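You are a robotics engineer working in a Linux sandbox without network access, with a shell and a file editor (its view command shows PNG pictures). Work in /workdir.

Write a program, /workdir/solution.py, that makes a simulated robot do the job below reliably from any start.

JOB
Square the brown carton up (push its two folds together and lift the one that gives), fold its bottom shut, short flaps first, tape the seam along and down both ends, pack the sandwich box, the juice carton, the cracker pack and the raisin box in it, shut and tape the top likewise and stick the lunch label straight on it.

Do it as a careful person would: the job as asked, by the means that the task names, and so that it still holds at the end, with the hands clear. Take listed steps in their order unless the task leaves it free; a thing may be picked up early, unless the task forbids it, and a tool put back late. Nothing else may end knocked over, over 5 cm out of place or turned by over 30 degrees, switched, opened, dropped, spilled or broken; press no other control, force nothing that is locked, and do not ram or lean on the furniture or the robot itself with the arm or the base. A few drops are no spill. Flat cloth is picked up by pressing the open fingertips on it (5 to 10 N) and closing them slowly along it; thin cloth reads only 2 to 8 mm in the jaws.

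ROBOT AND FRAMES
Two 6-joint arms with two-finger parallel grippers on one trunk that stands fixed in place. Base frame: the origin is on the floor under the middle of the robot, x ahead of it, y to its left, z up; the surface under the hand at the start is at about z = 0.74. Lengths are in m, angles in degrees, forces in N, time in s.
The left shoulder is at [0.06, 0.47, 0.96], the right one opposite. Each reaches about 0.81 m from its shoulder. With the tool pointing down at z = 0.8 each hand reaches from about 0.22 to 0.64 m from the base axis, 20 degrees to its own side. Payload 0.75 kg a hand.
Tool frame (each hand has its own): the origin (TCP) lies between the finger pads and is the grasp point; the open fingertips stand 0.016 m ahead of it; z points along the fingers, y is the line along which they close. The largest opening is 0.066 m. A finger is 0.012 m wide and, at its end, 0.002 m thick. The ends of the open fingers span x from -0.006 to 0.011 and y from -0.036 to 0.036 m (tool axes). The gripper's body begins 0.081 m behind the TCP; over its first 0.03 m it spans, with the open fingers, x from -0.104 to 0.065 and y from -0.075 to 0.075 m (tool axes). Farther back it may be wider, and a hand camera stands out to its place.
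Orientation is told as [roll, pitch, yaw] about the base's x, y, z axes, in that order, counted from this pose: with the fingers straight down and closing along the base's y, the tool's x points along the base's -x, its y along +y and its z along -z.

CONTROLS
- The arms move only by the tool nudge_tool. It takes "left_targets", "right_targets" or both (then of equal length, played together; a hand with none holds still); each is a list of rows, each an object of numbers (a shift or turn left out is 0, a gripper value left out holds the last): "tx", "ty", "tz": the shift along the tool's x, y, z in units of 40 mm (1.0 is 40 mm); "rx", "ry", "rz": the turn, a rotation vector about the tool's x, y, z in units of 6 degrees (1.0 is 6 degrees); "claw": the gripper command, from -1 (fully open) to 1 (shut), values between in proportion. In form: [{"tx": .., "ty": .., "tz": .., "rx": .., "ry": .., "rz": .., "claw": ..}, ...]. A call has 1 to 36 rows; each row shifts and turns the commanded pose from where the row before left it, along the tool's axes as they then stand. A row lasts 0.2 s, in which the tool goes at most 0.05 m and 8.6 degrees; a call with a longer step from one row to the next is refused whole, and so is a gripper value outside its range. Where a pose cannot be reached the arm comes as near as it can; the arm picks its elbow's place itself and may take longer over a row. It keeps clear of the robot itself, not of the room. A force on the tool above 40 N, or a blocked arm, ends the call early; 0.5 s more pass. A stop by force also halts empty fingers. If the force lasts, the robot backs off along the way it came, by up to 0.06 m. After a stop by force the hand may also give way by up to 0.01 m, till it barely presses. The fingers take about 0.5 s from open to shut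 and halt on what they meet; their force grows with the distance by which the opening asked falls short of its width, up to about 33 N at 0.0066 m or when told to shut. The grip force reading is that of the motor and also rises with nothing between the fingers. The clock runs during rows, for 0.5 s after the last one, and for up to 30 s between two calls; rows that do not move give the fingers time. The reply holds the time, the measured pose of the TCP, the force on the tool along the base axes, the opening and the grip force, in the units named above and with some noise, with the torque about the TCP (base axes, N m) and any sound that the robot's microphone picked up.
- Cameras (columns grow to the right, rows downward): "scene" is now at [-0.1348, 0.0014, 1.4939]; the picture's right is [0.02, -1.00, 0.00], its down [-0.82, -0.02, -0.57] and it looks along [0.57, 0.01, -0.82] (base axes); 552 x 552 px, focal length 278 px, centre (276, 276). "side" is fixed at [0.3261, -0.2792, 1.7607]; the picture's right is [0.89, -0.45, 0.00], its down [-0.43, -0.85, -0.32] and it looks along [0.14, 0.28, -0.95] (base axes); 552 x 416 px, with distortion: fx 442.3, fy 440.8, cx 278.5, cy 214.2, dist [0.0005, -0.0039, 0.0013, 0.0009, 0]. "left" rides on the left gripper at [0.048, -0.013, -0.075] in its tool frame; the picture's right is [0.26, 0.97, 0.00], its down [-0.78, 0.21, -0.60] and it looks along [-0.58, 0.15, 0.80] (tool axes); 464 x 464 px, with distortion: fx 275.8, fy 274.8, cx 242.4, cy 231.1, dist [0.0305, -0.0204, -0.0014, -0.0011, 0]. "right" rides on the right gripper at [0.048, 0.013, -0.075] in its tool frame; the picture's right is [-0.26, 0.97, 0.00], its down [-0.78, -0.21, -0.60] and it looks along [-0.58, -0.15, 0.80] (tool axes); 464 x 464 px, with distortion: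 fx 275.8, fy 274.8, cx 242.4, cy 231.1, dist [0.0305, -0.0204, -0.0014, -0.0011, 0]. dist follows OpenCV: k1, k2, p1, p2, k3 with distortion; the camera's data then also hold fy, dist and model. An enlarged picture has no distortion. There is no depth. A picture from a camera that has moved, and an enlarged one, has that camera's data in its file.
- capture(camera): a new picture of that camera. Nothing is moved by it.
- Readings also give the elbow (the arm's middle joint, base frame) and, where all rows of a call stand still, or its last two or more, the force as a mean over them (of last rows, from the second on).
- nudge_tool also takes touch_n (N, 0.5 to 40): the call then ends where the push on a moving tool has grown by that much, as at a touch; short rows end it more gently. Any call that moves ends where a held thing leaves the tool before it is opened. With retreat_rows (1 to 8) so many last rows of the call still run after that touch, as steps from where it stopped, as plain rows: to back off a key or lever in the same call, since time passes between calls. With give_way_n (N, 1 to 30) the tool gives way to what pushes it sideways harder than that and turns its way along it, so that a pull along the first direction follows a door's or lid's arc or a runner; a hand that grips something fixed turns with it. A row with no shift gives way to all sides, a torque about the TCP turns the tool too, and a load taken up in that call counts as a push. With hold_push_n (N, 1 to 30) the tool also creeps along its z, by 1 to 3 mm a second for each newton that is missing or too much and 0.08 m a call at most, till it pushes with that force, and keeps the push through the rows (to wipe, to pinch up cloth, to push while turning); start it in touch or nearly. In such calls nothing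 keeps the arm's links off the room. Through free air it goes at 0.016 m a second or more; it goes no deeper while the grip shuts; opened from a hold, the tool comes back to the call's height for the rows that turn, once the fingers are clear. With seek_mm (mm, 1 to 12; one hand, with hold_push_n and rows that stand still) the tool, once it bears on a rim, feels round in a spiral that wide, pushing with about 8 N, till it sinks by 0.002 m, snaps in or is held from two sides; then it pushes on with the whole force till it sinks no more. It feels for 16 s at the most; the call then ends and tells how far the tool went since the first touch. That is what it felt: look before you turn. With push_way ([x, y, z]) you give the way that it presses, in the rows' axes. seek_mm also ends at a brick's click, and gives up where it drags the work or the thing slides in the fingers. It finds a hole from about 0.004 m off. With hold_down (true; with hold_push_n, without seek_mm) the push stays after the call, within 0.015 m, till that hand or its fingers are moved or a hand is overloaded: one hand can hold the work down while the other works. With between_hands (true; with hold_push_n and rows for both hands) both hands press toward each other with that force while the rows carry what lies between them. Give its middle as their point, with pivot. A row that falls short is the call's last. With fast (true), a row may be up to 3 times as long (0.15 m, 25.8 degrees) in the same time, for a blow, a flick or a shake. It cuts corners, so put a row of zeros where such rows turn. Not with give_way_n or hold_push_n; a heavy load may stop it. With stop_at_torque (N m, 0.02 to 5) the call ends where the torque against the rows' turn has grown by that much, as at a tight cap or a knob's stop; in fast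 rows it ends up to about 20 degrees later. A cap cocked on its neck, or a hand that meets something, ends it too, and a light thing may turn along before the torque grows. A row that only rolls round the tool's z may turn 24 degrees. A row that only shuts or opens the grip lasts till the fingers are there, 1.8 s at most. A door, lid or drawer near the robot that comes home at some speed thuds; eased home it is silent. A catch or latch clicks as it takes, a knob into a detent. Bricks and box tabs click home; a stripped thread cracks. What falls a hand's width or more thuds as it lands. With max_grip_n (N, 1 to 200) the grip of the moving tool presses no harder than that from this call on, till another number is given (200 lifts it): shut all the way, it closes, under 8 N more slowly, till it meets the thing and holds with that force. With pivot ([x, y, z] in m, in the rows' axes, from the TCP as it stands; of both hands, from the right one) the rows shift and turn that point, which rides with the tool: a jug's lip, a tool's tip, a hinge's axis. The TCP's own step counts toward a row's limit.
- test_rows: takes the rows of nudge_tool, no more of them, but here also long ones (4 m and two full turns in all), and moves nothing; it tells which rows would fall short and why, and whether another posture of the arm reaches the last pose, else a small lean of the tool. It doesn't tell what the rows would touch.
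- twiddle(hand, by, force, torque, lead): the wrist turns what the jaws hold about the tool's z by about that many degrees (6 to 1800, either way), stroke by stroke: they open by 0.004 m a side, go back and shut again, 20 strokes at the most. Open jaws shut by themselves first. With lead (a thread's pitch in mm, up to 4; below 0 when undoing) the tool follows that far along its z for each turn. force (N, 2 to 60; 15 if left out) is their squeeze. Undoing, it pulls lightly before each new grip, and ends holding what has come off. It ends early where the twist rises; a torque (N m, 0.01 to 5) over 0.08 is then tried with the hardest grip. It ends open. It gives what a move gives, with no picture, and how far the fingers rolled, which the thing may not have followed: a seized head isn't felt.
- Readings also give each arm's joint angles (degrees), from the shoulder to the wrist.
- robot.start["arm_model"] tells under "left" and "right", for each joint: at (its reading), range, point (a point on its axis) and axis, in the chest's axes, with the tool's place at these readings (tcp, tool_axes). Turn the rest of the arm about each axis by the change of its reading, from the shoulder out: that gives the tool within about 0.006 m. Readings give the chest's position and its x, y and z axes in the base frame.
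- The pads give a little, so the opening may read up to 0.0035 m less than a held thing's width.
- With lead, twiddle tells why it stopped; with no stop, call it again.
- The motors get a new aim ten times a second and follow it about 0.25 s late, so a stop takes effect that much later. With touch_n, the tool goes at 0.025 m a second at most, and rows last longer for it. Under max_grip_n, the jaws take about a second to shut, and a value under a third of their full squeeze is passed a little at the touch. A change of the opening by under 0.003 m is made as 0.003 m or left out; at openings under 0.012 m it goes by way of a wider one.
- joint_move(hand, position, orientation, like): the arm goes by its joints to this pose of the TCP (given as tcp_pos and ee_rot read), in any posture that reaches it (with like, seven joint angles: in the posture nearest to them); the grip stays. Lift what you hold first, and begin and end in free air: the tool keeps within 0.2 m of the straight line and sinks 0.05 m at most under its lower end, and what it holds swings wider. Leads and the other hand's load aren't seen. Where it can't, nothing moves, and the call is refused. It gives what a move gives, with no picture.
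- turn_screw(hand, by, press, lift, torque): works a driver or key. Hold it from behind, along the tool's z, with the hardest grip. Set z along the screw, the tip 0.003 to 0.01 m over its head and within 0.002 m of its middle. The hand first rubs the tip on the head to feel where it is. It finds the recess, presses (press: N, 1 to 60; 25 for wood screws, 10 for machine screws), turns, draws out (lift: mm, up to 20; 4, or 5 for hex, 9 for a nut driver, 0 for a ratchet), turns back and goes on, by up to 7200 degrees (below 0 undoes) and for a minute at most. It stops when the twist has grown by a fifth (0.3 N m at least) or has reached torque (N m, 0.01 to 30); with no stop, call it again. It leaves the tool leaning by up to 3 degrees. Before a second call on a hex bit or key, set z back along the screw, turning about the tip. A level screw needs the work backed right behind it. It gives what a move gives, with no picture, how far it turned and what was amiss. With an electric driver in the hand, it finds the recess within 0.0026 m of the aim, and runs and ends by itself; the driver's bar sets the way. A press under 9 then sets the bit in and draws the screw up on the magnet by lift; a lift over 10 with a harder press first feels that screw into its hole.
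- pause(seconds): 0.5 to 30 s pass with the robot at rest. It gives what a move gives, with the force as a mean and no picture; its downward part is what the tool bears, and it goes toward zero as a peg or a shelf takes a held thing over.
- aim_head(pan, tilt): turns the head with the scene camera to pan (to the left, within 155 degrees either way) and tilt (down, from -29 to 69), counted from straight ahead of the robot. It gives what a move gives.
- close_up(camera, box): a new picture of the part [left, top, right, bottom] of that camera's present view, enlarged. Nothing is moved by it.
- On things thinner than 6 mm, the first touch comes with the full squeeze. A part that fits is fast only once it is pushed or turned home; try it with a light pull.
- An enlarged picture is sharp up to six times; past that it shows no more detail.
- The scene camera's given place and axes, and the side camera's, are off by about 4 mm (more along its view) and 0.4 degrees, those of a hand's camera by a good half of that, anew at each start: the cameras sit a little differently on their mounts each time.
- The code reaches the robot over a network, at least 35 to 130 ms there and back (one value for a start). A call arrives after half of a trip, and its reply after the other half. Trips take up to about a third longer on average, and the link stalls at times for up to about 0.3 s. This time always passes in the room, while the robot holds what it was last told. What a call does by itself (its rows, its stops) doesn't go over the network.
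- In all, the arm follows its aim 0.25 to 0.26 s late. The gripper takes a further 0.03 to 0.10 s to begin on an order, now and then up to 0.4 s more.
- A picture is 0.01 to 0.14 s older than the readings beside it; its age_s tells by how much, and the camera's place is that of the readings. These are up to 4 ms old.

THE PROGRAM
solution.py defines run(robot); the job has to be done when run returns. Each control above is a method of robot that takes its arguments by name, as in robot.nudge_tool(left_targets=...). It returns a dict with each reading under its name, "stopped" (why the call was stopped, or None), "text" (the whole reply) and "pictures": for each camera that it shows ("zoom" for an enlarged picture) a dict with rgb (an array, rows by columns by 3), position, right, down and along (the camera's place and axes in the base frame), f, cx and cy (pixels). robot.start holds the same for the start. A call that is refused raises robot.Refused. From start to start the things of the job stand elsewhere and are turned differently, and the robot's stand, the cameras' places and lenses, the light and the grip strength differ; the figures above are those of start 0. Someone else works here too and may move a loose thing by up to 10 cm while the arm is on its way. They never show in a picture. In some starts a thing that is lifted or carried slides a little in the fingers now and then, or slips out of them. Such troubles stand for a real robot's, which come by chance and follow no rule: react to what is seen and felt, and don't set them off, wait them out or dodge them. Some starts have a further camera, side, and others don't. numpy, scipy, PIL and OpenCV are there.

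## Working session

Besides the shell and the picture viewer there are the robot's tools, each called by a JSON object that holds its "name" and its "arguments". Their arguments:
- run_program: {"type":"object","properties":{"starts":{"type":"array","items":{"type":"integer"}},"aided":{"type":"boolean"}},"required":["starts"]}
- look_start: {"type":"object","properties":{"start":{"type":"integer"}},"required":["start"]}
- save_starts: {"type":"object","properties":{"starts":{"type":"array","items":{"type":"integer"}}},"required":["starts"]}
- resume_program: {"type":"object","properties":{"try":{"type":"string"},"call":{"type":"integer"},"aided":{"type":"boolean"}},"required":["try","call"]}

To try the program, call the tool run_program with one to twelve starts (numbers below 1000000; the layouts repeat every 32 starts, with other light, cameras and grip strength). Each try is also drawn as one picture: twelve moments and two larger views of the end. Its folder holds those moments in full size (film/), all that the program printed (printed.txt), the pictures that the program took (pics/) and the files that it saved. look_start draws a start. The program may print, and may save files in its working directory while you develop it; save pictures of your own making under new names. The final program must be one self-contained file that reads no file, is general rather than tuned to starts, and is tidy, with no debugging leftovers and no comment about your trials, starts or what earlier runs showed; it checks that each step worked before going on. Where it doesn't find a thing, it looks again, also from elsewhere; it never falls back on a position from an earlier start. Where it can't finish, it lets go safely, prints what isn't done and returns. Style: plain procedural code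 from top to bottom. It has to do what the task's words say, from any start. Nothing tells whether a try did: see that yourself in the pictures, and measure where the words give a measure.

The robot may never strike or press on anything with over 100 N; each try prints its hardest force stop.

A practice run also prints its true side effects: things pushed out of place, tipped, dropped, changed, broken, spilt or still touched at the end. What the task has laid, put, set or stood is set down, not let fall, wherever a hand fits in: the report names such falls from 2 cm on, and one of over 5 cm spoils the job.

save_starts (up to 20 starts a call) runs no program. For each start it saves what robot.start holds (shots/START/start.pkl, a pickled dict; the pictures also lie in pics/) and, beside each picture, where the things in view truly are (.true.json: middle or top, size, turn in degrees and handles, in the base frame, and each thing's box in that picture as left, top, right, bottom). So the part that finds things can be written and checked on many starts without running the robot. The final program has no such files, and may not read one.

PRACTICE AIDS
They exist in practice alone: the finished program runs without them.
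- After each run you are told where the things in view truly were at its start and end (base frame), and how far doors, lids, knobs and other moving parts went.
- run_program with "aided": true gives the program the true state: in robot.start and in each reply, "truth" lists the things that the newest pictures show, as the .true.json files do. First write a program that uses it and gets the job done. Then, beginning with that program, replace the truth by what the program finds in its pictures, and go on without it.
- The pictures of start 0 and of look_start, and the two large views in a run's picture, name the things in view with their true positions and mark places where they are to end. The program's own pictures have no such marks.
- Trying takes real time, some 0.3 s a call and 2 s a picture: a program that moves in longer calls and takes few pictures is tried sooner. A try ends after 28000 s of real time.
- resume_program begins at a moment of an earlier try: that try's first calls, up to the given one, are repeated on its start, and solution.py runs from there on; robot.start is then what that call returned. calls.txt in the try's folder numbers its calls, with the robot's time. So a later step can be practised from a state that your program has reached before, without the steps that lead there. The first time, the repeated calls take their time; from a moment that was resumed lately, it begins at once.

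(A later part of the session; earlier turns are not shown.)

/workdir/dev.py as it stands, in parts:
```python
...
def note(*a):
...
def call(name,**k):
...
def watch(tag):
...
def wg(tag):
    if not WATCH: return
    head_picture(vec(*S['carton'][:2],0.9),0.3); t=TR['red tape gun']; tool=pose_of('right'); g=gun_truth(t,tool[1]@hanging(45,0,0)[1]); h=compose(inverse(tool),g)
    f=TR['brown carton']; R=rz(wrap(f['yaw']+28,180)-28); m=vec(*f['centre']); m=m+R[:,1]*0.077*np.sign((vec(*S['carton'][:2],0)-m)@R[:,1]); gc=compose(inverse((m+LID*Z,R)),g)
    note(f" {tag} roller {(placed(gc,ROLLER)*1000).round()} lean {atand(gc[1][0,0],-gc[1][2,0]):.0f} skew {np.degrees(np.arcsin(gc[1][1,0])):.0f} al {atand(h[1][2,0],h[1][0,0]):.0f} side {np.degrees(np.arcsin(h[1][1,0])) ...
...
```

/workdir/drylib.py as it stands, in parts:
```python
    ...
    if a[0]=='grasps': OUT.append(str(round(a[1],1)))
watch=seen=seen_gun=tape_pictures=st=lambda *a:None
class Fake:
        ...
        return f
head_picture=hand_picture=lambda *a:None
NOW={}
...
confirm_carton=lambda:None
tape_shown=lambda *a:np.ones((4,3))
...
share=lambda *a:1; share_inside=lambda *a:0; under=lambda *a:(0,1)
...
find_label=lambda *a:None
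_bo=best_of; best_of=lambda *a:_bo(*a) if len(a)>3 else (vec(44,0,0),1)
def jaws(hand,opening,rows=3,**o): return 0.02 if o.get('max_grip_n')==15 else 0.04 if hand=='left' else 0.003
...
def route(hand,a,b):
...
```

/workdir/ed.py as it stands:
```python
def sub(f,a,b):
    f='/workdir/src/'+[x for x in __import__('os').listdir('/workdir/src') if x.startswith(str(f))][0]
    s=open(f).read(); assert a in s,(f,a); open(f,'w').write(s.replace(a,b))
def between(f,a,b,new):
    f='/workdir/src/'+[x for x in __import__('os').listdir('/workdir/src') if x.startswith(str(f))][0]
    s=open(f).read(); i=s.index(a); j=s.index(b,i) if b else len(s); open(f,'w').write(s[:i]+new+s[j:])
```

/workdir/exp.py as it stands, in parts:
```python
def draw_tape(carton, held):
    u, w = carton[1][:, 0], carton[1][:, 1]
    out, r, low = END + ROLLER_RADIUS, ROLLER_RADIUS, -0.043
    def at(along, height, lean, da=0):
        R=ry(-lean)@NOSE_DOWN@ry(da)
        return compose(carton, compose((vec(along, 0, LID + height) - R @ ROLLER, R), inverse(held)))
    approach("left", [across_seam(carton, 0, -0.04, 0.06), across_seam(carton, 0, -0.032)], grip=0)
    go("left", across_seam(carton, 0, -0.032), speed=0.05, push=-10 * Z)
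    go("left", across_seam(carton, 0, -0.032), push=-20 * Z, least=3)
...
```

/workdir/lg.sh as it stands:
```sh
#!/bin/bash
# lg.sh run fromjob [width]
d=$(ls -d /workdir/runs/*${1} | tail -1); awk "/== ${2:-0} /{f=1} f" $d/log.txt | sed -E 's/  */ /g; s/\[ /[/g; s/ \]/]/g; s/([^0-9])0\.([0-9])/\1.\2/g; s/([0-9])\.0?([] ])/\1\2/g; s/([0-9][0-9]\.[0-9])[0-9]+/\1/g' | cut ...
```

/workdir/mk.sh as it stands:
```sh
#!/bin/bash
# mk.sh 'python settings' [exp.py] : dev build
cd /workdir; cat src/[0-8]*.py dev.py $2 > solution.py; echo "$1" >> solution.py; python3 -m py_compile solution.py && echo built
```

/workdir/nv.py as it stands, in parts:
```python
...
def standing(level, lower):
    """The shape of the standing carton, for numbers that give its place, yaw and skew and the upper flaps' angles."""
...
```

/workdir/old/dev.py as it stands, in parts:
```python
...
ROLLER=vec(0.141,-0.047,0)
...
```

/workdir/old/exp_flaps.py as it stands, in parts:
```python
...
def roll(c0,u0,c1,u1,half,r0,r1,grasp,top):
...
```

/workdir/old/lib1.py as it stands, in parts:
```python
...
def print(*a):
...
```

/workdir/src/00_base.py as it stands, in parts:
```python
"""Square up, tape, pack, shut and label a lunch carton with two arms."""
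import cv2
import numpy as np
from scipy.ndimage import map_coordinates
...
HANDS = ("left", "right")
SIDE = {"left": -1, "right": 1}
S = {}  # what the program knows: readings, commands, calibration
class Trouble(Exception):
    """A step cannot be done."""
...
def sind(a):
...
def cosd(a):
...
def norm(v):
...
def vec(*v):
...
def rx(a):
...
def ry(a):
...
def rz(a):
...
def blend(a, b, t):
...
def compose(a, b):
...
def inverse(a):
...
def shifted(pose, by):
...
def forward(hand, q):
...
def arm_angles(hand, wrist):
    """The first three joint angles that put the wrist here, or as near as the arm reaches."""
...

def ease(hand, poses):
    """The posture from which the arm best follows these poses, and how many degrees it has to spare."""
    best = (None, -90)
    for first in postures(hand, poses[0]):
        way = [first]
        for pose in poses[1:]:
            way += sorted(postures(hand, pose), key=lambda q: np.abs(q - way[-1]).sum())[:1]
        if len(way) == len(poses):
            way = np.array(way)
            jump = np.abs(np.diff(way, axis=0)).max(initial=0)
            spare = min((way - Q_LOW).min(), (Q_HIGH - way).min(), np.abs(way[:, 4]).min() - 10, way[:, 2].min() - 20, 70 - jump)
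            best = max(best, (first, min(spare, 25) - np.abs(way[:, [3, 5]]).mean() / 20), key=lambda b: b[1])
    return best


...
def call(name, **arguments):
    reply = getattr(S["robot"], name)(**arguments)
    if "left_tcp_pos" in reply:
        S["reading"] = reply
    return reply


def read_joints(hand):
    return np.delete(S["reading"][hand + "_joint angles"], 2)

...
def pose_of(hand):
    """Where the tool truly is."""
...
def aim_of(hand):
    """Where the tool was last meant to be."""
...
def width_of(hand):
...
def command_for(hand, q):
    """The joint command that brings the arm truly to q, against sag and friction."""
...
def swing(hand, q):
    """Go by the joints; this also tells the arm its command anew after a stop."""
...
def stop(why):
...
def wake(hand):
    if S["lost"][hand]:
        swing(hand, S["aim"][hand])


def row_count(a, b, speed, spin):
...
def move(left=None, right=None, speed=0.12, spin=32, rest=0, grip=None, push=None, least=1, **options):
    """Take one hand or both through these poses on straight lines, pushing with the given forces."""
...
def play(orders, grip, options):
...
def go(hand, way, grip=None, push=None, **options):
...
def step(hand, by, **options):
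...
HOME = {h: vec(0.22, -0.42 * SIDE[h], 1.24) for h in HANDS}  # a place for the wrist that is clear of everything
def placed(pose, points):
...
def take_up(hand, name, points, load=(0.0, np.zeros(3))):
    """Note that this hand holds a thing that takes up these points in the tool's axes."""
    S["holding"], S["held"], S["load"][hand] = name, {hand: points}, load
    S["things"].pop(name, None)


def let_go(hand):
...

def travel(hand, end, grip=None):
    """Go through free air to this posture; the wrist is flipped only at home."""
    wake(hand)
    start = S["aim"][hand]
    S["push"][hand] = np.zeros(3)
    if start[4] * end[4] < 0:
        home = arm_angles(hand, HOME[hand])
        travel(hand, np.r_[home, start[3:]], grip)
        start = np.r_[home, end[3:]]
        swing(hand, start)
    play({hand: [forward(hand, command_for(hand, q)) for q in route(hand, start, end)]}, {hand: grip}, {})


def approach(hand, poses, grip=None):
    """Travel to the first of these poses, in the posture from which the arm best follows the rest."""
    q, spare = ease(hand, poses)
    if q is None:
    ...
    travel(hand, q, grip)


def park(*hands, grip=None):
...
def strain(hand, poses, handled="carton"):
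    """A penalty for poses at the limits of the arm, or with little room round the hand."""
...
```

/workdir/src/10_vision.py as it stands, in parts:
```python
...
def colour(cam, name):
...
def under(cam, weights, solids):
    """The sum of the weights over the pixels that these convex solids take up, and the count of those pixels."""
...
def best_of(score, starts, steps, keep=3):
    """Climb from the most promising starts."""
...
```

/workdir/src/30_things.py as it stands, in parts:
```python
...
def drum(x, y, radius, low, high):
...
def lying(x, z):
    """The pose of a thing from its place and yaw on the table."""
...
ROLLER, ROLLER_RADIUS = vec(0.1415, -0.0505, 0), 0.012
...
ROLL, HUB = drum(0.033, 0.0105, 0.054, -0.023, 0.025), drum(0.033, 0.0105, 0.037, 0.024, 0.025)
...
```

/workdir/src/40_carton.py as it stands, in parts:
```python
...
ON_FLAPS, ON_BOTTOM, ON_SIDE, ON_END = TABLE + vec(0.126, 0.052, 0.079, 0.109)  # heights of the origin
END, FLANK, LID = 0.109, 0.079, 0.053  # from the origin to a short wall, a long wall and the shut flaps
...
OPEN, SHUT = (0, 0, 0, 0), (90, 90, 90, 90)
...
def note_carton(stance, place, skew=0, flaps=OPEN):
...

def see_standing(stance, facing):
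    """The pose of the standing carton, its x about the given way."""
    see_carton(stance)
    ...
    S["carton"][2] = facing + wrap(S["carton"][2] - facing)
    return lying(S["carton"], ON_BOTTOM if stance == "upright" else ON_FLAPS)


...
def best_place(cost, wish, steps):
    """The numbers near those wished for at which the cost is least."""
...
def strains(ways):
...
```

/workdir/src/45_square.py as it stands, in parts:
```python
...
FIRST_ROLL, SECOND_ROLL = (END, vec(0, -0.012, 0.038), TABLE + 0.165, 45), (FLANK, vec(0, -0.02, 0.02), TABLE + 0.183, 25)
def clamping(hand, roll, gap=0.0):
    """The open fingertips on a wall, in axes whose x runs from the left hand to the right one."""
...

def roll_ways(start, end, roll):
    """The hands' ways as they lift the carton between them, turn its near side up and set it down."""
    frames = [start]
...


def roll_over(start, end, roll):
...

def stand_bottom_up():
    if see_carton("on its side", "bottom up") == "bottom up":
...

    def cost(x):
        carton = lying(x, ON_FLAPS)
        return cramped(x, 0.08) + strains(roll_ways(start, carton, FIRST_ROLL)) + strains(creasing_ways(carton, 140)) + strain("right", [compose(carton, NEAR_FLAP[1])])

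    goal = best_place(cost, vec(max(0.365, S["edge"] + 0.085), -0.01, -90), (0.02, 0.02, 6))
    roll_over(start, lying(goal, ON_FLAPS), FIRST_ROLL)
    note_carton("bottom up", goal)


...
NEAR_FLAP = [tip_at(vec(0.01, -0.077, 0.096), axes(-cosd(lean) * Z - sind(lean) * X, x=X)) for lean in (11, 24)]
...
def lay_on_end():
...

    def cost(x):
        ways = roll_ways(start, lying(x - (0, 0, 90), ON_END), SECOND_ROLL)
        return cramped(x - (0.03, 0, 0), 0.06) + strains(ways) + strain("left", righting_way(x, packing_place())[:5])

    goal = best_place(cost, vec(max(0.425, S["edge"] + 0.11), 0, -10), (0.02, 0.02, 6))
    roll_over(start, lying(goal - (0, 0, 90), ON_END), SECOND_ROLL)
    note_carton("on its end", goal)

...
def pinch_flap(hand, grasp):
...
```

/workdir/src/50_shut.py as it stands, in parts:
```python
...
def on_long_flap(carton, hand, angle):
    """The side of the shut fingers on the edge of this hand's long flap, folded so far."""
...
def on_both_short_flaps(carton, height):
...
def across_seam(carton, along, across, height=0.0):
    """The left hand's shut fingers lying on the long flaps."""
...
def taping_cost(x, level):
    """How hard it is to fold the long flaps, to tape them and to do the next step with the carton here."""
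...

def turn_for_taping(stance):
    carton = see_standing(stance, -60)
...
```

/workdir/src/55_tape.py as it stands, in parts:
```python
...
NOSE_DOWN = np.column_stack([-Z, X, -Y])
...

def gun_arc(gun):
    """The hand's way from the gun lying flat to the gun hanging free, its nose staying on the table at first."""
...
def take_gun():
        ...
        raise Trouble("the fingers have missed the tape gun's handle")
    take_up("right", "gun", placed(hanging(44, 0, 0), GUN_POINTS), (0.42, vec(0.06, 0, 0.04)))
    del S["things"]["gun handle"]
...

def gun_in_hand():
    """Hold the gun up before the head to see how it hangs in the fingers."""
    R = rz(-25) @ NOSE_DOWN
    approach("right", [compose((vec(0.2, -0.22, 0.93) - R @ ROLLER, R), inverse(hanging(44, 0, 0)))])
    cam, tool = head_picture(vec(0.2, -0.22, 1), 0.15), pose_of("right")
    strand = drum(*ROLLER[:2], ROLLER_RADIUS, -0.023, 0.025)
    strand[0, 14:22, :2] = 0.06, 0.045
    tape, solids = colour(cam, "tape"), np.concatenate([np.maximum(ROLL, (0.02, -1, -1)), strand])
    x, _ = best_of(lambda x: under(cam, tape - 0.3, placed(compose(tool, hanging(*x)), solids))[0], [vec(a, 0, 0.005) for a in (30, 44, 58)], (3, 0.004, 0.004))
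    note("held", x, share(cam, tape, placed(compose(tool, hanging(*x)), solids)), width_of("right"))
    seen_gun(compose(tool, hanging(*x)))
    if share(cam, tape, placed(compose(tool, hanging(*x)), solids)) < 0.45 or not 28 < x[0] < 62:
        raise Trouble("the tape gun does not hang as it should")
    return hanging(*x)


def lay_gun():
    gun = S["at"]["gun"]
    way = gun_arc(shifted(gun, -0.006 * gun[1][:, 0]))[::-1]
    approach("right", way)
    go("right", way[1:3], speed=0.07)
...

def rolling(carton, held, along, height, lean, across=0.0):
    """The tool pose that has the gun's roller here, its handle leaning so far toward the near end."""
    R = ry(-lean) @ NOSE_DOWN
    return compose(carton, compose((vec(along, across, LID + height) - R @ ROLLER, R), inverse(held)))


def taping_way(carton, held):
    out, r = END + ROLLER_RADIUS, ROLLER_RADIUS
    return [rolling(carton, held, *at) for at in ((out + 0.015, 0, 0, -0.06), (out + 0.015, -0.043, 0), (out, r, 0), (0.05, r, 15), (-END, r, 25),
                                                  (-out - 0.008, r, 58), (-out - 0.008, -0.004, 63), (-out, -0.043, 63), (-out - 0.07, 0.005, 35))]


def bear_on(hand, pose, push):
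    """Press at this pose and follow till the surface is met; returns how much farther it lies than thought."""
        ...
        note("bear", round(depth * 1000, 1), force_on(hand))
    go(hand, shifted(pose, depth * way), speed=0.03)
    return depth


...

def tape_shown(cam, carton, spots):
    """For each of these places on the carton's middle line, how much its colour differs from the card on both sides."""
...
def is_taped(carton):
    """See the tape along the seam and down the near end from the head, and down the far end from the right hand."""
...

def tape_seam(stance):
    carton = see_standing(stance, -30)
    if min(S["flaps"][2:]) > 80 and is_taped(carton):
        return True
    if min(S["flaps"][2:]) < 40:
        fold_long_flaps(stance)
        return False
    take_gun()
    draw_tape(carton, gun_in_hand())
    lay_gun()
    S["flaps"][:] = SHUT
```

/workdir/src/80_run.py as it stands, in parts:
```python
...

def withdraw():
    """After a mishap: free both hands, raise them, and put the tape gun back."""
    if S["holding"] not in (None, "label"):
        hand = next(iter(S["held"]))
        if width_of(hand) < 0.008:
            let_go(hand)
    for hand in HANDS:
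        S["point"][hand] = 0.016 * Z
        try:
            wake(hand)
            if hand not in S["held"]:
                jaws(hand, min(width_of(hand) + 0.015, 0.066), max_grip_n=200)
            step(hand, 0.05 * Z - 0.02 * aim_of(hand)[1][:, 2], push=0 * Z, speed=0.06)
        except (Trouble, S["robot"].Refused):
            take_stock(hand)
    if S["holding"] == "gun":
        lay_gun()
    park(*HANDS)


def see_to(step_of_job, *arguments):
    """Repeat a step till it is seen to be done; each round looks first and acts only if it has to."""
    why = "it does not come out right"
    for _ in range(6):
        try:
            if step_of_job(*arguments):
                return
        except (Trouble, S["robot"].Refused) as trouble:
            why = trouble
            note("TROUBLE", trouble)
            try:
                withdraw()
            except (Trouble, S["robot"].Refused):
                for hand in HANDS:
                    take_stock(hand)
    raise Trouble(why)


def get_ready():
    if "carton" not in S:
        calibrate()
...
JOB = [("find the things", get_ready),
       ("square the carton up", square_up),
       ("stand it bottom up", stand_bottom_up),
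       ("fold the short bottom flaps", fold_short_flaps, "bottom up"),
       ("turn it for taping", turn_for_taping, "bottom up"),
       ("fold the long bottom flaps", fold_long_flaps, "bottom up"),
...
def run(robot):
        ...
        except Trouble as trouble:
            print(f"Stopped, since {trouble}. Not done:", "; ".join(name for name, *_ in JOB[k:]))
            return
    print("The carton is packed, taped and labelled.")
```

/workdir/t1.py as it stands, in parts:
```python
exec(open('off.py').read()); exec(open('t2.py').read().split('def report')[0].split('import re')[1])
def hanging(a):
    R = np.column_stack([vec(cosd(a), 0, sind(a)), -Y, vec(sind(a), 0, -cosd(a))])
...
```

```bash
cd /workdir; cp -r src old/src_ctx6; cat > /tmp/e.py <<'EOF'
from ed import *
sub("00",'''import cv2
''','''from contextlib import suppress

import cv2
''')
sub("00",'''    reply = getattr(S["robot"], name)(**arguments)
    if "left_tcp_pos" in reply:
        S["reading"] = reply
    return reply
''','''    try:
        reply = getattr(S["robot"], name)(**arguments)
    except S["robot"].Refused as refusal:
        raise stop(str(refusal))
    if "left_tcp_pos" in reply:
        S["reading"] = reply
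    return reply
''')
sub("00",'''    if S["lost"][hand]:
        swing(hand, S["aim"][hand])
''','''    if S["lost"][hand]:
        with suppress(Trouble):
            swing(hand, S["aim"][hand])
''')
sub("00",'''def ease(hand, poses):
    """The posture from which the arm best follows these poses, and how many degrees it has to spare."""
''','''def ease(hand, poses, pitch=1):
    """The posture from which the arm best follows these poses, and how many degrees it has to spare.

    A wrist that is pitched to the same side as `pitch` is preferred.
    """
''')
sub("00",'''            best = max(best, (first, min(spare, 25) - np.abs(way[:, [3, 5]]).mean() / 20), key=lambda b: b[1])
''','''            spare = min(spare, 25 if first[4] * pitch > 0 else 18) - np.abs(way[:, [3, 5]]).mean() / 20
            best = max(best, (first, spare), key=lambda b: b[1])
''')
between("00",'def travel(','def approach(','''def travel(hand, end, grip=None):
    """Go through free air to this posture; the wrist passes its stretched posture only at home, by its joints."""
    wake(hand)
    S["push"][hand] = np.zeros(3)
    if S["aim"][hand][4] * end[4] < 0:
        before, after = (np.r_[arm_angles(hand, HOME[hand]), 0, s * 22 * np.sign(end[4]), end[5]] for s in (-1, 1))
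        travel(hand, before, grip)
        swing(hand, after)
    play({hand: [forward(hand, command_for(hand, q)) for q in route(hand, S["aim"][hand], end)]}, {hand: grip}, {})


''')
sub("00",'q, spare = ease(hand, poses)','q = ease(hand, poses, S["aim"][hand][4])[0]')
sub("00",'''    S["holding"], S["held"], S["load"][hand] = name, {hand: points}, load
''','''    S["holding"], S["held"], S["load"][hand], S["taken at"] = name, {hand: points}, load, aim_of(hand)
''')
between("55",'def hanging(','def gun_arc(','''def hanging(droop_angle=48):
    """The gun in the tool's axes, as it hangs from the fingers."""
    R = np.column_stack([vec(cosd(droop_angle), 0, sind(droop_angle)), -Y, vec(sind(droop_angle), 0, -cosd(droop_angle))])
    return vec(0, 0, 0.006) + R @ vec(0.047, 0.0165, 0.014), R


''')
sub("55",'hanging(44, 0, 0)','hanging()')
sub("50",'hanging(44, 0, 0)','hanging()')
between("55",'def gun_in_hand(','def lay_gun(','''def gun_in_hand():
    """Hold the gun up before the head to see by what angle it droops in the fingers."""
    R = rz(-25) @ NOSE_DOWN
    approach("right", [compose((vec(0.2, -0.22, 0.93) - R @ ROLLER, R), inverse(hanging()))])
    cam, tool = head_picture(vec(0.2, -0.22, 1), 0.15), pose_of("right")
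    strand = drum(*ROLLER[:2], ROLLER_RADIUS, -0.023, 0.025)
    strand[0, 8:16, :2] = 0.06, 0.045

    def solids(x):
        return placed(compose(tool, hanging(x[0])), np.concatenate([ROLL, strand])) + x[1] * cam["right"] + x[2] * cam["down"]

    tape = colour(cam, "tape")
    x, _ = best_of(lambda x: under(cam, tape - 0.3, solids(x))[0], [vec(a, 0, 0) for a in (34, 48, 62)], (3, 0.004, 0.004))
    note("held", x, share(cam, tape, solids(x)), width_of("right"))
    if share(cam, tape, solids(x)) < 0.42 or not 30 < x[0] < 62 or norm(x[1:]) > 0.02:
        raise Trouble("the tape gun does not hang as it should")
    return x[0] + 1.4


''')
between("55",'def rolling(','def bear_on(','''def rolling(carton, held, along, height, lean, across=0.0):
    """The tool pose that has the gun's roller here, its handle leaning so far toward the near end."""
    R = ry(-lean) @ NOSE_DOWN
    return compose(carton, compose((vec(along, across, LID + height) - R @ ROLLER, R), inverse(held)))


def taping_way(carton, held):
    out, r = END + ROLLER_RADIUS, ROLLER_RADIUS
    return [rolling(carton, held, *at) for at in ((out + 0.015, 0, 0, -0.06), (out + 0.015, -0.043, 0), (out, r, 0), (0.05, r, 15), (-END, r, 25),
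                                                  (-out - 0.008, r, 58), (-out - 0.012, -0.012, 63), (-out, -0.045, 63), (-out - 0.07, 0.005, 35))]


''')
between("55",'def draw_tape(','def tape_shown(','''def draw_tape(carton, droop_angle):
    """Hold the flaps shut with the left hand and roll the tape up the far end, along the seam and down the near end."""
    u, w = carton[1][:, 0], carton[1][:, 1]
    out, r, low = END + ROLLER_RADIUS, ROLLER_RADIUS, -0.045

    def at(along, height, lean):
        return rolling(carton, hanging(droop_angle - lean / 20), along, height, lean)

    approach("left", [across_seam(carton, 0, -0.04, 0.06), across_seam(carton, 0, -0.032)], grip=0)
    confirm_carton()
    go("left", across_seam(carton, 0, -0.032), speed=0.05, push=-10 * Z)
    go("left", across_seam(carton, 0, -0.032), push=-20 * Z, least=3)
    note_carton(S["stance"], S["carton"], S["skew"], (90, 90, 70, 70))
    S["point"]["right"] = placed(hanging(droop_angle), ROLLER)
    approach("right", taping_way(carton, hanging(droop_angle)))
    go("right", at(out + 0.015, low, 0), speed=0.07)
    wg("free")
    go("right", at(out, low, 0), speed=0.03, push=-10 * u, least=4)
    wg("touch")
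    go("right", at(out, -0.004, 0), speed=0.03)
    wg("up")
    go("right", at(out - 0.002, 0.005, 0), push=-2 * u, least=4)
    wg("corner")
    go("right", at(END + 0.002, r + 0.002, 4), speed=0.02, push=-3 * Z)
    wg("over")
    top = r - bear_on("right", at(END - 0.006, r, 8), -12 * Z)
    wg("top")
    go("right", at(0.05, top, 15), speed=0.04)
    go("left", across_seam(carton, 0, -0.032, 0.006), push=0 * Z, least=2)
    go("left", across_seam(carton, 0.02, 0.045, 0.03))
    go("left", across_seam(carton, 0.02, 0.045), speed=0.05)
    go("left", across_seam(carton, 0.02, 0.045), push=-15 * Z, least=3)
    top -= bear_on("right", at(0.05, top, 15), -12 * Z)
    wg("mid")
    go("right", [at(0, top, 18), at(-END + 0.004, top, 22)], speed=0.04)
    wg("end")
    go("right", at(-END, top, 50), push=-6 * Z)
    wg("edge")
    go("right", at(-out - 0.008, r + 0.003, 58), speed=0.03, push=-2 * Z)
    go("right", at(-out - 0.012, -0.013, 63), speed=0.03, push=0 * Z)
    wg("free")
    go("right", at(-out, -0.013, 63), speed=0.03, push=10 * u, least=3)
    wg("wall")
    go("right", at(-out, low, 63), speed=0.03)
    wg("down")
    go("right", at(-out - 0.012, low + 0.002, 60), speed=0.04, push=0 * Z, least=2)
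    go("right", [at(-out - 0.07, 0.005, 35), at(-out - 0.07, 0.065, 20)], speed=0.06)
    S["point"]["right"] = 0.016 * Z
    go("left", across_seam(carton, 0.02, 0.045, 0.03), push=0 * Z)
    step("left", 0.05 * Z + 0.05 * w)


''')
between("80",'def withdraw(','def get_ready(','''def withdraw():
    """After a mishap: free both hands, raise them, and put the tape gun back."""
    if S["holding"] not in (None, "label"):
        hand = next(iter(S["held"]))
        if width_of(hand) < 0.008:
            let_go(hand)
    for hand in HANDS:
        S["point"][hand] = 0.016 * Z
        with suppress(Trouble):
            wake(hand)
            if hand not in S["held"]:
                jaws(hand, min(width_of(hand) + 0.015, 0.066), max_grip_n=200)
            step(hand, 0.05 * Z - 0.02 * aim_of(hand)[1][:, 2], push=0 * Z, speed=0.06)
    if S["holding"] == "gun":
        lay_gun()
    park(*HANDS)


def put_back():
    """Set down what is still held, where it was taken from."""
    for hand in list(S["held"]):
        approach(hand, [shifted(S["taken at"], 0.07 * Z), S["taken at"]])
        go(hand, S["taken at"], speed=0.05)
        jaws(hand, min(width_of(hand) + 0.02, 0.066))
        let_go(hand)


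def see_to(step_of_job, *arguments):
    """Repeat a step till it is seen to be done; each round looks first and acts only if it has to."""
    why = "it does not come out right"
    for _ in range(6):
        try:
            if step_of_job(*arguments):
                return
        except Trouble as trouble:
            why = trouble
            note("TROUBLE", trouble)
            with suppress(Trouble):
                withdraw()
    raise Trouble(why)


''')
sub("80",'''            print(f"Stopped, since {trouble}. Not done:", "; ".join(name for name, *_ in JOB[k:]))
''','''            with suppress(Trouble):
                put_back()
                withdraw()
            print(f"Stopped, since {trouble}. Not done:", "; ".join(name for name, *_ in JOB[k:]))
''')
EOF
python3 /tmp/e.py 2>&1 || (cp /tmp/e.py ./_e.py; python3 _e.py; rm _e.py)
sed -i 's/hanging(45,0,0)/hanging()/' dev.py; sed -i 's/(vec(44,0,0),1)/(vec(47,0,0),1)/; s/^watch=seen=/wg=watch=seen=/' drylib.py
sed -i 's/^head_picture=hand_picture=lambda \*a:None/head_picture=hand_picture=lambda *a:dict(right=X,down=Y)/' drylib.py
cat >> dev.py <<'EOF'
_withdraw=withdraw
def withdraw():
    if UNTIL is None or S['job']<UNTIL: _withdraw()
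EOF
./mk.sh "RESUME=('060_start4',16)"
```

```text
built
```

{"name": "resume_program", "arguments": {"try": "060_start4", "call": 412, "aided": true}}

```text
start 4: the program ran to its end; ended at 1080 s after 173 calls; force stops 0; side effects: none; picture: runs/062_start4/film.png
truly, at the start (base frame, m): brown carton middle [0.454, 0.088, 0.742], turned -88.0 degrees; sandwich box middle [0.513, 0.387, 0.764], turned -86.0 degrees; brown carton inside top [0.409, 0.086, 0.819], turned -88.0 degrees; juice carton middle [0.435, 0.382, 0.763], turned -86.0 degrees; cracker pack middle [0.362, 0.378, 0.758], turned -86.0 degrees; raisin box middle [0.292, 0.373, 0.755], turned -86.0 degrees; lunch label middle [0.497, -0.257, 0.815], turned -59.0 degrees; lunch tray middle [0.405, 0.38, 0.745], turned -86.0 degrees; brown carton back bottom flap middle [0.37, -0.065, 0.751], turned to 0.4 degrees (shut 90.0, open 0.0); brown carton front bottom flap middle [0.365, 0.085, 0.742], turned to 0.0 degrees (shut 90.0, open 0.0); brown carton left bottom flap middle [0.368, 0.115, 0.748], turned to 0.0 degrees (shut 90.0, open 0.0); brown carton back wall middle [0.459, -0.062, 0.751], turned to 178.0 degrees (shut 90.0, open 0.0); brown carton left wall middle [0.453, 0.118, 0.748], turned to 2.0 degrees (shut 90.0, open 0.0); brown carton left top flap middle [0.538, 0.121, 0.748], turned to 0.0 degrees (shut 90.0, open 0.0); teal t-shirt middle [0.708, 0.509, 0.788], its own corners (two of the hem, then the upper outer ends) [[0.716, 0.415, 0.748], [0.689, 0.519, 0.746], [0.837, 0.428, 0.756], [0.648, 0.44, 0.745]], the middle of its top edge [0.74, 0.619, 0.749], 12% lying open; brown carton front top flap middle [0.543, 0.091, 0.742], turned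 to 0.0 degrees (shut 90.0, open 0.0)
truly, at the end (base frame, m): brown carton middle [0.379, 0.016, 0.792], turned -51.0 degrees; sandwich box middle [0.286, 0.022, 0.767], turned 37.0 degrees; juice carton middle [0.367, -0.07, 0.766], turned -138.0 degrees; cracker pack middle [0.332, -0.022, 0.757], turned 38.0 degrees; raisin box middle [0.347, -0.01, 0.782], turned 39.0 degrees; lunch label middle [0.497, -0.257, 0.815], turned -59.0 degrees; red tape gun middle [0.302, -0.318, 0.769], turned -100.0 degrees; lunch tray middle [0.408, 0.38, 0.745], turned -86.0 degrees; brown carton back top flap middle [0.287, -0.066, 0.866], turned to 53.1 degrees (shut 90.0, open 0.0); brown carton back wall middle [0.263, -0.085, 0.792], turned to 92.4 degrees (shut 90.0, open 0.0); brown carton right top flap middle [0.363, -0.089, 0.84], turned to 88.7 degrees (shut 90.0, open 0.0); brown carton right wall middle [0.388, -0.118, 0.792], turned to 87.6 degrees (shut 90.0, open 0.0)
truly, parts that move: brown carton back bottom flap turns from 90 (shut) to 0 (open) degrees: 0.4 at the start, 0.4 to 90.3 on the way, 90 at the end; brown carton front bottom flap turns from 90 (shut) to 0 (open) degrees: 0 at the start, 0 to 90.3 on the way, 90 at the end; brown carton left bottom flap turns from 90 (shut) to 0 (open) degrees: 0 at the start, 0 to 90.1 on the way, 89.7 at the end; brown carton back wall turns from 90 (shut) to 0 (open) degrees: 178 at the start, 92.4 to 178 on the way, 92.4 at the end; brown carton left wall turns from 90 (shut) to 0 (open) degrees: 2 at the start, 2 to 87.6 on the way, 87.6 at the end; brown carton left top flap turns from 90 (shut) to 0 (open) degrees: 0 at the start, 0 to 120.8 on the way, 88.7 at the end; brown carton front top flap turns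 from 90 (shut) to 0 (open) degrees: 0 at the start, -0.4 to 90.3 on the way, 53.1 at the end; brown carton right bottom flap turns from 90 (shut) to 0 (open) degrees: 88.7 at the start, 88.7 to 90 on the way, 89.7 at the end
Stopped, since the right hand cannot reach [0.155 0.19  1.028]. Not done: tape the top; stick the label on
```

```bash
cd /workdir; ./lg.sh 062_start4 16 170 | head -60
```

```text
[412] == 16 tape_seam upright t=779 cpu=1
[413] seen upright [.35 -.048] [-28 -2 83 90 52 50] .000 | m[.346 -.05 .792] y-28 t90 btf=52
[418] gun [-2.812 -6.75 0] .940
[421] gun width .022
[425] held [46.7 -.003 0] .591 .022
[427] confirm [1 0 0] 60
[432] free roller [141 3 -44] lean 1 skew -0 al 48 side -1 F [-4 -10 -4] m [.343 -.049]
[433] heard: rip
[434] touch roller [124 10 -52] lean 5 skew 0 al 49 side -7 F [12 13 -4] m [.343 -.049]
[435] heard: rip
[436] up roller [125 9 -13] lean 5 skew -0 al 49 side -7 F [7 2 -11] m [.343 -.049]
[438] corner roller [124 4 -2] lean 2 skew -1 al 48 side -4 F [3 4 -9] m [.343 -.049]
[440] over roller [122 -0 2] lean 6 skew -1 al 48 side -2 F [6 12 -3] m [.343 -.049]
[441] bear 8.000 [13.1 7.7 -3.4]
[442] bear 16.0 [2.6 -1.1 -3.5]
[444] top roller [123 -12 -26] lean 11 skew -2 al 48 side -2 F [2 2 -0] m [.343 -.049]
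[450] bear 8.000 [8.8 8 -5.5]
[451] bear 16.0 [2.6 .1 1.5]
[452] heard: snap
[453] mid roller [129 -16 -39] lean 20 skew -0 al 48 side -4 F [3 2 2] m [.308 -.01]
[454] STOP stopped in row 23 (right hand): the arm was blocked; the commanded pose is now the measured one
[454] TROUBLE a hand was stopped: stopped in row 23 (right hand): the arm was blocked; the commanded pose is now the measure
[467] seen upright [.306 -.014] [-39 -1 88 89 40 50] .010 | m[.302 -.017 .792] y-39 t90 btf=41
[468] seen upright [.306 -.014] [-39 -1 88 89 40 50] .000 | m[.302 -.017 .792] y-39 t90 btf=41
[469] seen upright [.306 -.014] [-39 0 88 89 39 50] .000 | m[.302 -.017 .792] y-39 t90 btf=41
[470] seen upright [.306 -.014] [-39 0 88 89 39 50] .010 | m[.302 -.017 .792] y-39 t90 btf=41
[476] confirm [-1 -6 -3] 2981
[481] 48 | m[.3 -.035 .792] y-46 t90 bbf=90 btf=90 fbf=90 ftf=43 lbf=90 ltf=92 lw=88 rtf=90 rw=88 F [1 5 3] [4 2 14]
[488] 40 | m[.3 -.042 .792] y-48 t90 bbf=90 btf=52 fbf=90 ftf=88 lbf=90 ltf=90 lw=88 rtf=90 rw=88 F [1 0 -1] [-2 -2 -4]
[499] seen upright [.315 -.024] [-49 -2 87 90 54 56] .010 | m[.311 -.027 .792] y-49 t90 btf=53 rtf=89
[504] gun [-3 -7.688 0] .920
[507] gun width .022
[511] held [49.7 -.011 .003] .578 .022
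[513] confirm [0 0 0] 0
[515] TROUBLE the right hand cannot reach [.143 .189 1.028]
[526] seen upright [.319 -.026] [-50 0 88 90 51 56] .010 | m[.315 -.029 .792] y-50 t90 btf=53 rtf=89 rw=88
[531] gun [-3 -7.125 0] .935
[534] gun width .022
[538] held [46 -.004 0] .593 .022
[540] confirm [0 0 0] 0
[542] TROUBLE the right hand cannot reach [.151 .19 1.028]
[553] seen upright [.321 -.028] [-50 0 86 91 51 55] .010 | m[.317 -.031 .792] y-51 t90 btf=53 rtf=89 rw=88
[558] gun [-2.625 -8.625 0] .930
[561] gun width .022
[565] held [46.7 -.003 -.001] .594 .022
[567] confirm [0 0 0] 0
[569] TROUBLE the right hand cannot reach [.155 .19 1.028]
[585] == end t=1080 cpu=13
```

```bash
cd /workdir; cat > _e.py <<'EOF'
from ed import *
sub("55",'''    go("right", at(out, -0.004, 0), speed=0.03)
    wg("up")
    go("right", at(out - 0.002, 0.005, 0), push=-2 * u, least=4)
    wg("corner")
    go("right", at(END + 0.002, r + 0.002, 4), speed=0.02, push=-3 * Z)
    wg("over")
''','''    go("right", at(out, 0.006, 0), speed=0.03)
    wg("up")
    go("right", at(out, r + 0.006, 0), push=-2 * u, least=4)
    wg("corner")
    go("right", [at(out - 0.004, r + 0.014, 2), at(END - 0.006, r + 0.01, 6)], speed=0.03, push=0 * Z)
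    wg("over")
''')
sub("55",'''    go(hand, shifted(pose, depth * way), speed=0.03)
    return depth
''','''    if depth > 0.014:
        raise Trouble("the roller has missed the carton")
    go(hand, shifted(pose, depth * way), speed=0.03)
    return depth
''')
between("45",'def roll_ways(','def stand_bottom_up(','''def clamp_ways(frames, roll):
    """The hands' ways as they close in on the carton, take it through these frames and draw back."""
    gaps = [0.015] + [0] * len(frames) + [0.02]
    return {h: [compose(frame, clamping(h, roll, gap)) for frame, gap in zip(frames[:1] + frames + frames[-1:], gaps)] for h in HANDS}


def rolled(start, end, roll):
    """The frames of a carton that is lifted, has its near side turned up and is set down."""
    frames = [start]
    for t in np.linspace(0, 1, 7):
        p, R = blend(start, end, t)
        frames.append((vec(p[0], p[1], roll[2]), R @ rx(-90 * t)))
    return frames + [(end[0] - 0.004 * Z, end[1] @ rx(-90))]


def carry_carton(frames, roll):
    ways, a, b = clamp_ways(frames, roll), frames[0][1][:, 0], frames[-1][1][:, 0]
    for h in HANDS:
        approach(h, [shifted(ways[h][0], 0.1 * Z + 0.01 * SIDE[h] * a)] + ways[h], grip=0.066)
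    move(*[way[0] for way in ways.values()])
    confirm_carton()
    move(*[way[1] for way in ways.values()], speed=0.04)
    move(*[way[1] for way in ways.values()], push={"left": 10 * a, "right": -10 * a}, least=3)
    watch("clamped")
    move(*[way[2:-2] for way in ways.values()], speed=0.08, push={"left": 10 * b, "right": -10 * b})
    watch("rolled")
    move(*[way[-2] for way in ways.values()], speed=0.05)
    watch("down")
    move(*[way[-1] for way in ways.values()], push={h: 0 * Z for h in HANDS}, speed=0.06)
    move(*[shifted(ways[h][-1], 0.13 * Z + 0.02 * SIDE[h] * b) for h in HANDS])


''')
sub("45",'strains(roll_ways(start, carton, FIRST_ROLL))','strains(clamp_ways(rolled(start, carton, FIRST_ROLL), FIRST_ROLL))')
sub("45",'roll_over(start, lying(goal, ON_FLAPS), FIRST_ROLL)','carry_carton(rolled(start, lying(goal, ON_FLAPS), FIRST_ROLL), FIRST_ROLL)')
sub("45",'ways = roll_ways(start, lying(x - (0, 0, 90), ON_END), SECOND_ROLL)','ways = clamp_ways(rolled(start, lying(x - (0, 0, 90), ON_END), SECOND_ROLL), SECOND_ROLL)')
sub("45",'roll_over(start, lying(goal - (0, 0, 90), ON_END), SECOND_ROLL)','carry_carton(rolled(start, lying(goal - (0, 0, 90), ON_END), SECOND_ROLL), SECOND_ROLL)')
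between("50",'def turn_for_taping(',None,'''def shift_carton(goal):
    """Slide the standing carton to this place: by an open flap, or else between both hands."""
    level = ON_BOTTOM if S["stance"] == "upright" else ON_FLAPS
    frames = [blend(lying(S["carton"], level), lying(goal, level), t) for t in np.linspace(0, 1, 9)]
    if S["flaps"][2] < 15:
        way = min(([compose(frame, grasp) for frame in frames] for grasp in NEAR_FLAP), key=lambda way: strain("right", way))
        approach("right", [shifted(way[0], 0.07 * Z)] + way, grip=0.04)
        pinch_flap("right", way[0])
        go("right", way, spin=25)
        jaws("right", 0.03)
        step("right", 0.06 * Z)
    else:
        holds = [(frames, (END, vec(0, 0, 0.01), 0, 20)), ([(p, R @ rz(-90)) for p, R in frames], (FLANK, vec(0, 0, 0.01), 0, 20))]
        carry_carton(*min(holds, key=lambda hold: strains(clamp_ways(*hold))))
    note_carton(S["stance"], goal, S["skew"], S["flaps"])


def turn_for_taping(stance, slack=1.5):
    level = see_standing(stance, -60)[0][2]
    here = taping_cost(S["carton"], level)
    note("here", here)
    if here < slack:
        return True
    goal = best_place(lambda x: taping_cost(x, level), vec(max(0.355, S["edge"] + 0.06), -0.05, -28), (0.02, 0.02, 6))
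    if norm((S["carton"] - goal) * (1, 1, 0.0025)) < 0.012 or here < taping_cost(goal, level) + slack:
        return True
    shift_carton(goal)


def fold_long_flaps(stance):
    if not turn_for_taping(stance, 10):
        return False
    if min(S["flaps"][2:]) > 38:
        return True
    carton = standing()
    w, loose = carton[1][:, 1], max(S["flaps"][2:]) < 25
    left, right = ([on_long_flap(carton, h, max(a, first - 5)) for a in range(0, 89, 8)] for h, first in zip(HANDS, S["flaps"][:1:-1]))
    approach("left", [shifted(left[0], 0.03 * Z + 0.03 * w)] + left, grip=0)
    if loose:
        approach("right", [on_both_short_flaps(carton, z) for z in (0.1, 0)], grip=0.066)
        go("right", on_both_short_flaps(carton, 0.03))
        confirm_carton()
        go("right", on_both_short_flaps(carton, -0.016), speed=0.04)
    go("left", shifted(left[0], 0.008 * Z), speed=0.06)
    go("left", left[:2], speed=0.04, push=-6 * Z - 1.5 * w)
    go("left", left[2:7], speed=0.05, push=-8 * Z)
    watch("48")
    if loose:
        go("right", [shifted(on_both_short_flaps(carton, z), -out * w) for z, out in ((0.04, 0.015), (0.11, 0.04))])
    go("left", left[7:], speed=0.04)
    approach("right", [shifted(right[0], 0.03 * Z - 0.03 * w)] + right, grip=0)
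    go("right", shifted(right[0], 0.008 * Z), speed=0.06)
    go("right", right[:2], speed=0.04, push=-6 * Z + 1.5 * w)
    go("right", right[2:6], speed=0.05, push=-8 * Z)
    watch("40")
    go("left", [on_long_flap(carton, "left", a) for a in (75, 60, 45)], speed=0.05, push=0 * Z)
    step("left", 0.04 * Z + 0.03 * w)
    go("right", right[6:], speed=0.04)
    call("pause", seconds=6)
    go("right", [on_long_flap(carton, "right", a) for a in (75, 60, 45)], speed=0.05, push=0 * Z)
    step("right", 0.04 * Z - 0.05 * w)
    S["flaps"][:] = 88, 88, 52, 52
''')
sub("50",'''    level = ON_BOTTOM if S["stance"] == "upright" else ON_FLAPS
    frames = [blend(lying(S["carton"], level), lying(goal, level), t) for t in np.linspace(0, 1, 9)]
''','''    frames = [blend(standing(), standing(goal), t) for t in np.linspace(0, 1, 9)]
''')
sub("40",'''    return lying(S["carton"], ON_BOTTOM if stance == "upright" else ON_FLAPS)
''','''    return standing()
''')
sub("40",'''def see_standing(''','''def standing(place=None):
    return lying(S["carton"] if place is None else place, ON_BOTTOM if S["stance"] == "upright" else ON_FLAPS)


def see_standing(''')
between("55",'def tape_seam(',None,'''def tape_seam(stance):
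    if not fold_long_flaps(stance):
        return False
    carton = standing()
    if min(S["flaps"][2:]) > 80 and is_taped(carton):
        return True
    take_gun()
    draw_tape(carton, gun_in_hand())
    lay_gun()
    S["flaps"][:] = SHUT
''')
EOF
python3 _e.py; ./mk.sh "RESUME=('060_start4',16)"
```

```text
built
```

{"name": "resume_program", "arguments": {"try": "060_start4", "call": 412, "aided": true}}

```text
start 4: the program ran to its end; ended at 1057 s after 135 calls; force stops 5, the hardest at 52 N; side effects: lunch label is still touched; lunch carton front top is still touched; picture: runs/063_start4/film.png
truly, at the start (base frame, m): brown carton middle [0.454, 0.088, 0.742], turned -88.0 degrees; sandwich box middle [0.513, 0.387, 0.764], turned -86.0 degrees; brown carton inside top [0.409, 0.086, 0.819], turned -88.0 degrees; juice carton middle [0.435, 0.382, 0.763], turned -86.0 degrees; cracker pack middle [0.362, 0.378, 0.758], turned -86.0 degrees; raisin box middle [0.292, 0.373, 0.755], turned -86.0 degrees; lunch label middle [0.497, -0.257, 0.815], turned -59.0 degrees; lunch tray middle [0.405, 0.38, 0.745], turned -86.0 degrees; brown carton back bottom flap middle [0.37, -0.065, 0.751], turned to 0.4 degrees (shut 90.0, open 0.0); brown carton front bottom flap middle [0.365, 0.085, 0.742], turned to 0.0 degrees (shut 90.0, open 0.0); brown carton left bottom flap middle [0.368, 0.115, 0.748], turned to 0.0 degrees (shut 90.0, open 0.0); brown carton back wall middle [0.459, -0.062, 0.751], turned to 178.0 degrees (shut 90.0, open 0.0); brown carton left wall middle [0.453, 0.118, 0.748], turned to 2.0 degrees (shut 90.0, open 0.0); brown carton left top flap middle [0.538, 0.121, 0.748], turned to 0.0 degrees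 (shut 90.0, open 0.0); teal t-shirt middle [0.708, 0.509, 0.788], its own corners (two of the hem, then the upper outer ends) [[0.716, 0.415, 0.748], [0.689, 0.519, 0.746], [0.837, 0.428, 0.756], [0.648, 0.44, 0.745]], the middle of its top edge [0.74, 0.619, 0.749], 12% lying open; brown carton front top flap middle [0.543, 0.091, 0.742], turned to 0.0 degrees (shut 90.0, open 0.0)
truly, at the end (base frame, m): brown carton middle [0.408, -0.278, 0.792], turned -117.0 degrees; brown carton inside top [0.34, -0.243, 0.748], turned -117.0 degrees; juice carton middle [0.316, -0.323, 0.766], turned 156.0 degrees; cracker pack middle [0.352, -0.259, 0.758], turned -23.0 degrees; raisin box middle [0.363, -0.285, 0.783], turned -22.0 degrees; lunch label middle [0.494, -0.253, 0.845], turned -53.0 degrees; brown carton front top flap middle [0.374, -0.26, 0.844], turned to 88.9 degrees (shut 90.0, open 0.0); brown carton left top flap middle [0.37, -0.185, 0.839], turned to 89.7 degrees (shut 90.0, open 0.0); label feeder middle [0.535, -0.262, 0.777], turned -48.0 degrees; brown carton right top flap middle [0.306, -0.307, 0.839], turned to 89.6 degrees (shut 90.0, open 0.0); brown carton front bottom flap middle [0.374, -0.26, 0.742], turned to 90.0 degrees (shut 90.0, open 0.0); brown carton left wall middle [0.386, -0.15, 0.792], turned to 87.5 degrees (shut 90.0, open 0.0); brown carton back top flap middle [0.291, -0.226, 0.871], turned to 42.4 degrees (shut 90.0, open 0.0); brown carton right wall middle [0.29, -0.341, 0.792], turned to 87.5 degrees (shut 90.0, open 0.0); brown carton right bottom flap middle [0.306, -0.307, 0.746], turned to 89.9 degrees (shut 90.0, open 0.0); brown carton back bottom flap middle [0.302, -0.231, 0.742], turned to 90.2 degrees (shut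 90.0, open 0.0)
truly, parts that move: brown carton back bottom flap turns from 90 (shut) to 0 (open) degrees: 0.4 at the start, 0.4 to 90.2 on the way, 90.2 at the end; brown carton front bottom flap turns from 90 (shut) to 0 (open) degrees: 0 at the start, 0 to 90 on the way, 90 at the end; brown carton left bottom flap turns from 90 (shut) to 0 (open) degrees: 0 at the start, 0 to 0 on the way, 0 at the end; brown carton back wall turns from 90 (shut) to 0 (open) degrees: 178 at the start, 92.5 to 178 on the way, 92.5 at the end; brown carton left wall turns from 90 (shut) to 0 (open) degrees: 2 at the start, 2 to 87.5 on the way, 87.5 at the end; brown carton left top flap turns from 90 (shut) to 0 (open) degrees: 0 at the start, 0 to 90 on the way, 89.7 at the end; brown carton front top flap turns from 90 (shut) to 0 (open) degrees: 0 at the start, 0 to 90.3 on the way, 88.9 at the end; brown carton back top flap turns from 90 (shut) to 0 (open) degrees: 52.1 at the start, 42.1 to 90.3 on the way, 42.4 at the end
Stopped, since the right hand cannot reach [ 0.331 -0.181  0.865]. Not done: stick the label on
```

```bash
cd /workdir; ./lg.sh 063_start4 16 170 | head -70
```

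```text
[412] == 16 tape_seam upright t=779 cpu=1
[413] seen upright [.351 -.049] [-28 -2 83 92 56 50] .010 | m[.346 -.05 .792] y-28 t90 btf=52
[413] here 4.028
[418] gun [-3 -7.125 0] .942
[421] gun width .022
[425] held [46.7 -.004 0] .594 .022
[427] confirm [-1 1 0] 60
[432] free roller [141 2 -42] lean -0 skew 0 al 48 side -0 F [-4 -10 -5] m [.343 -.047]
[433] heard: rip
[434] touch roller [124 7 -52] lean 4 skew 0 al 49 side -7 F [12 11 -4] m [.343 -.047]
[435] heard: rip, rip
[436] up roller [121 12 1] lean 4 skew 1 al 49 side -7 F [6 2 -8] m [.343 -.047]
[438] corner roller [118 6 14] lean 0 skew 0 al 49 side -2 F [0 1 -10] m [.343 -.047]
[440] over roller [112 3 16] lean 7 skew 0 al 49 side -1 F [7 15 -2] m [.343 -.047]
[441] bear 8.000 [3.4 -.2 .1]
[442] bear 16.0 [1.8 -.2 .8]
[442] TROUBLE the roller has missed the carton
[446] heard: snap
[453] seen upright [.346 -.042] [-29 0 90 90 84 92] .010 | m[.343 -.045 .792] y-29 t90 btf=90
[453] here 8.016
[456] tape [0 0 0 -0 -0 0 -0 0 -0 -0 -0 -0 0 0 -0 -0 -0 -0 0 -.01] [.02 .01 .01 .01] [.09 .07 .07 .07]
[456] == 17 stick_label t=851 cpu=4
[458] seen upright [.346 -.042] [-29 0 90 90 82 95] .010 | m[.343 -.045 .792] y-29 t90 btf=90
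[466] label [-1.75 -4.5 0] -.375 .806
[471] peeled | m[.343 -.045 .792] y-29 t90 btf=90 ftf=90 rbf=90 rtf=90 rw=88 F [1 -1 1] [3 -2 -4]
[478] laid | m[.343 -.045 .792] y-29 t90 btf=90 fbf=90 ftf=90 ltf=90 lw=88 rbf=90 rtf=90 rw=88 F [0 -0 1] [-2 6 11]
[479] STOP stopped in row 20 (left hand): the force on the tool passed its limit at 47 N (the readings are from after the stop) (hand on the 
[479] TROUBLE a hand was stopped: stopped in row 20 (left hand): the force on the tool passed its limit at 47 N (the reading
[487] seen upright [.376 -.078] [-36 -2 89 90 84 89] .010 | m[.372 -.079 .792] y-37 t90 btf=89 rtf=90
[493] laid | m[.372 -.079 .792] y-37 t90 btf=90 fbf=90 ftf=90 ltf=90 lw=88 rbf=90 rtf=90 rw=88 F [1 -1 0] [-1 6 11]
[494] STOP stopped in row 19 (left hand): the force on the tool passed its limit at 48 N (the readings are from after the stop) (hand on the 
[494] TROUBLE a hand was stopped: stopped in row 19 (left hand): the force on the tool passed its limit at 48 N (the reading
[497] STOP stopped in row 6 (left hand): the force on the tool passed its limit at 40 N (the readings are from after the stop) (hand on the o
[503] seen upright [.396 -.096] [-42 -2 89 91 86 89] .010 | m[.392 -.098 .792] y-42 t90 btf=86 rtf=90
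[509] laid | m[.393 -.098 .792] y-42 t90 btf=90 fbf=90 ftf=90 ltf=90 lw=88 rbf=90 rtf=90 rw=88 F [2 -0 -1] [1 8 10]
[510] STOP stopped in row 14 (left hand): the force on the tool passed its limit at 49 N (the readings are from after the stop) (hand on the 
[510] TROUBLE a hand was stopped: stopped in row 14 (left hand): the force on the tool passed its limit at 49 N (the reading
[518] seen upright [.408 -.11] [-44 -2 89 91 86 91] .010 | m[.403 -.112 .792] y-44 t90 btf=90 rtf=90
[524] laid | m[.403 -.112 .792] y-44 t90 btf=90 fbf=90 ftf=90 ltf=90 lw=88 rbf=90 rtf=90 rw=88 F [1 -1 0] [-2 4 11]
[524] TROUBLE the left hand cannot reach [.392 -.143 .859]
[529] heard: rip, thud
[530] seen upright [.334 -.246] [-118 -3 89 94 46 118] .060 | m[.331 -.249 .792] y-117 t90 btf=42 fbf=90 ftf=52 ltf=89 rbf=90 rtf=88 rw=88
[531] TROUBLE the right hand cannot reach [.332 -.181 .865]
[537] seen upright [.334 -.246] [-117 -2 89 102 44 102] .060 | m[.331 -.249 .792] y-117 t90 btf=42 fbf=90 ftf=52 ltf=89 rbf=90 rtf=88 rw=88
[538] TROUBLE the right hand cannot reach [.331 -.181 .865]
[547] STOP stopped in row 6 (right hand): the force on the tool passed its limit at 52 N (the readings are from after the stop); the commande
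[547] == end t=1057 cpu=14
```

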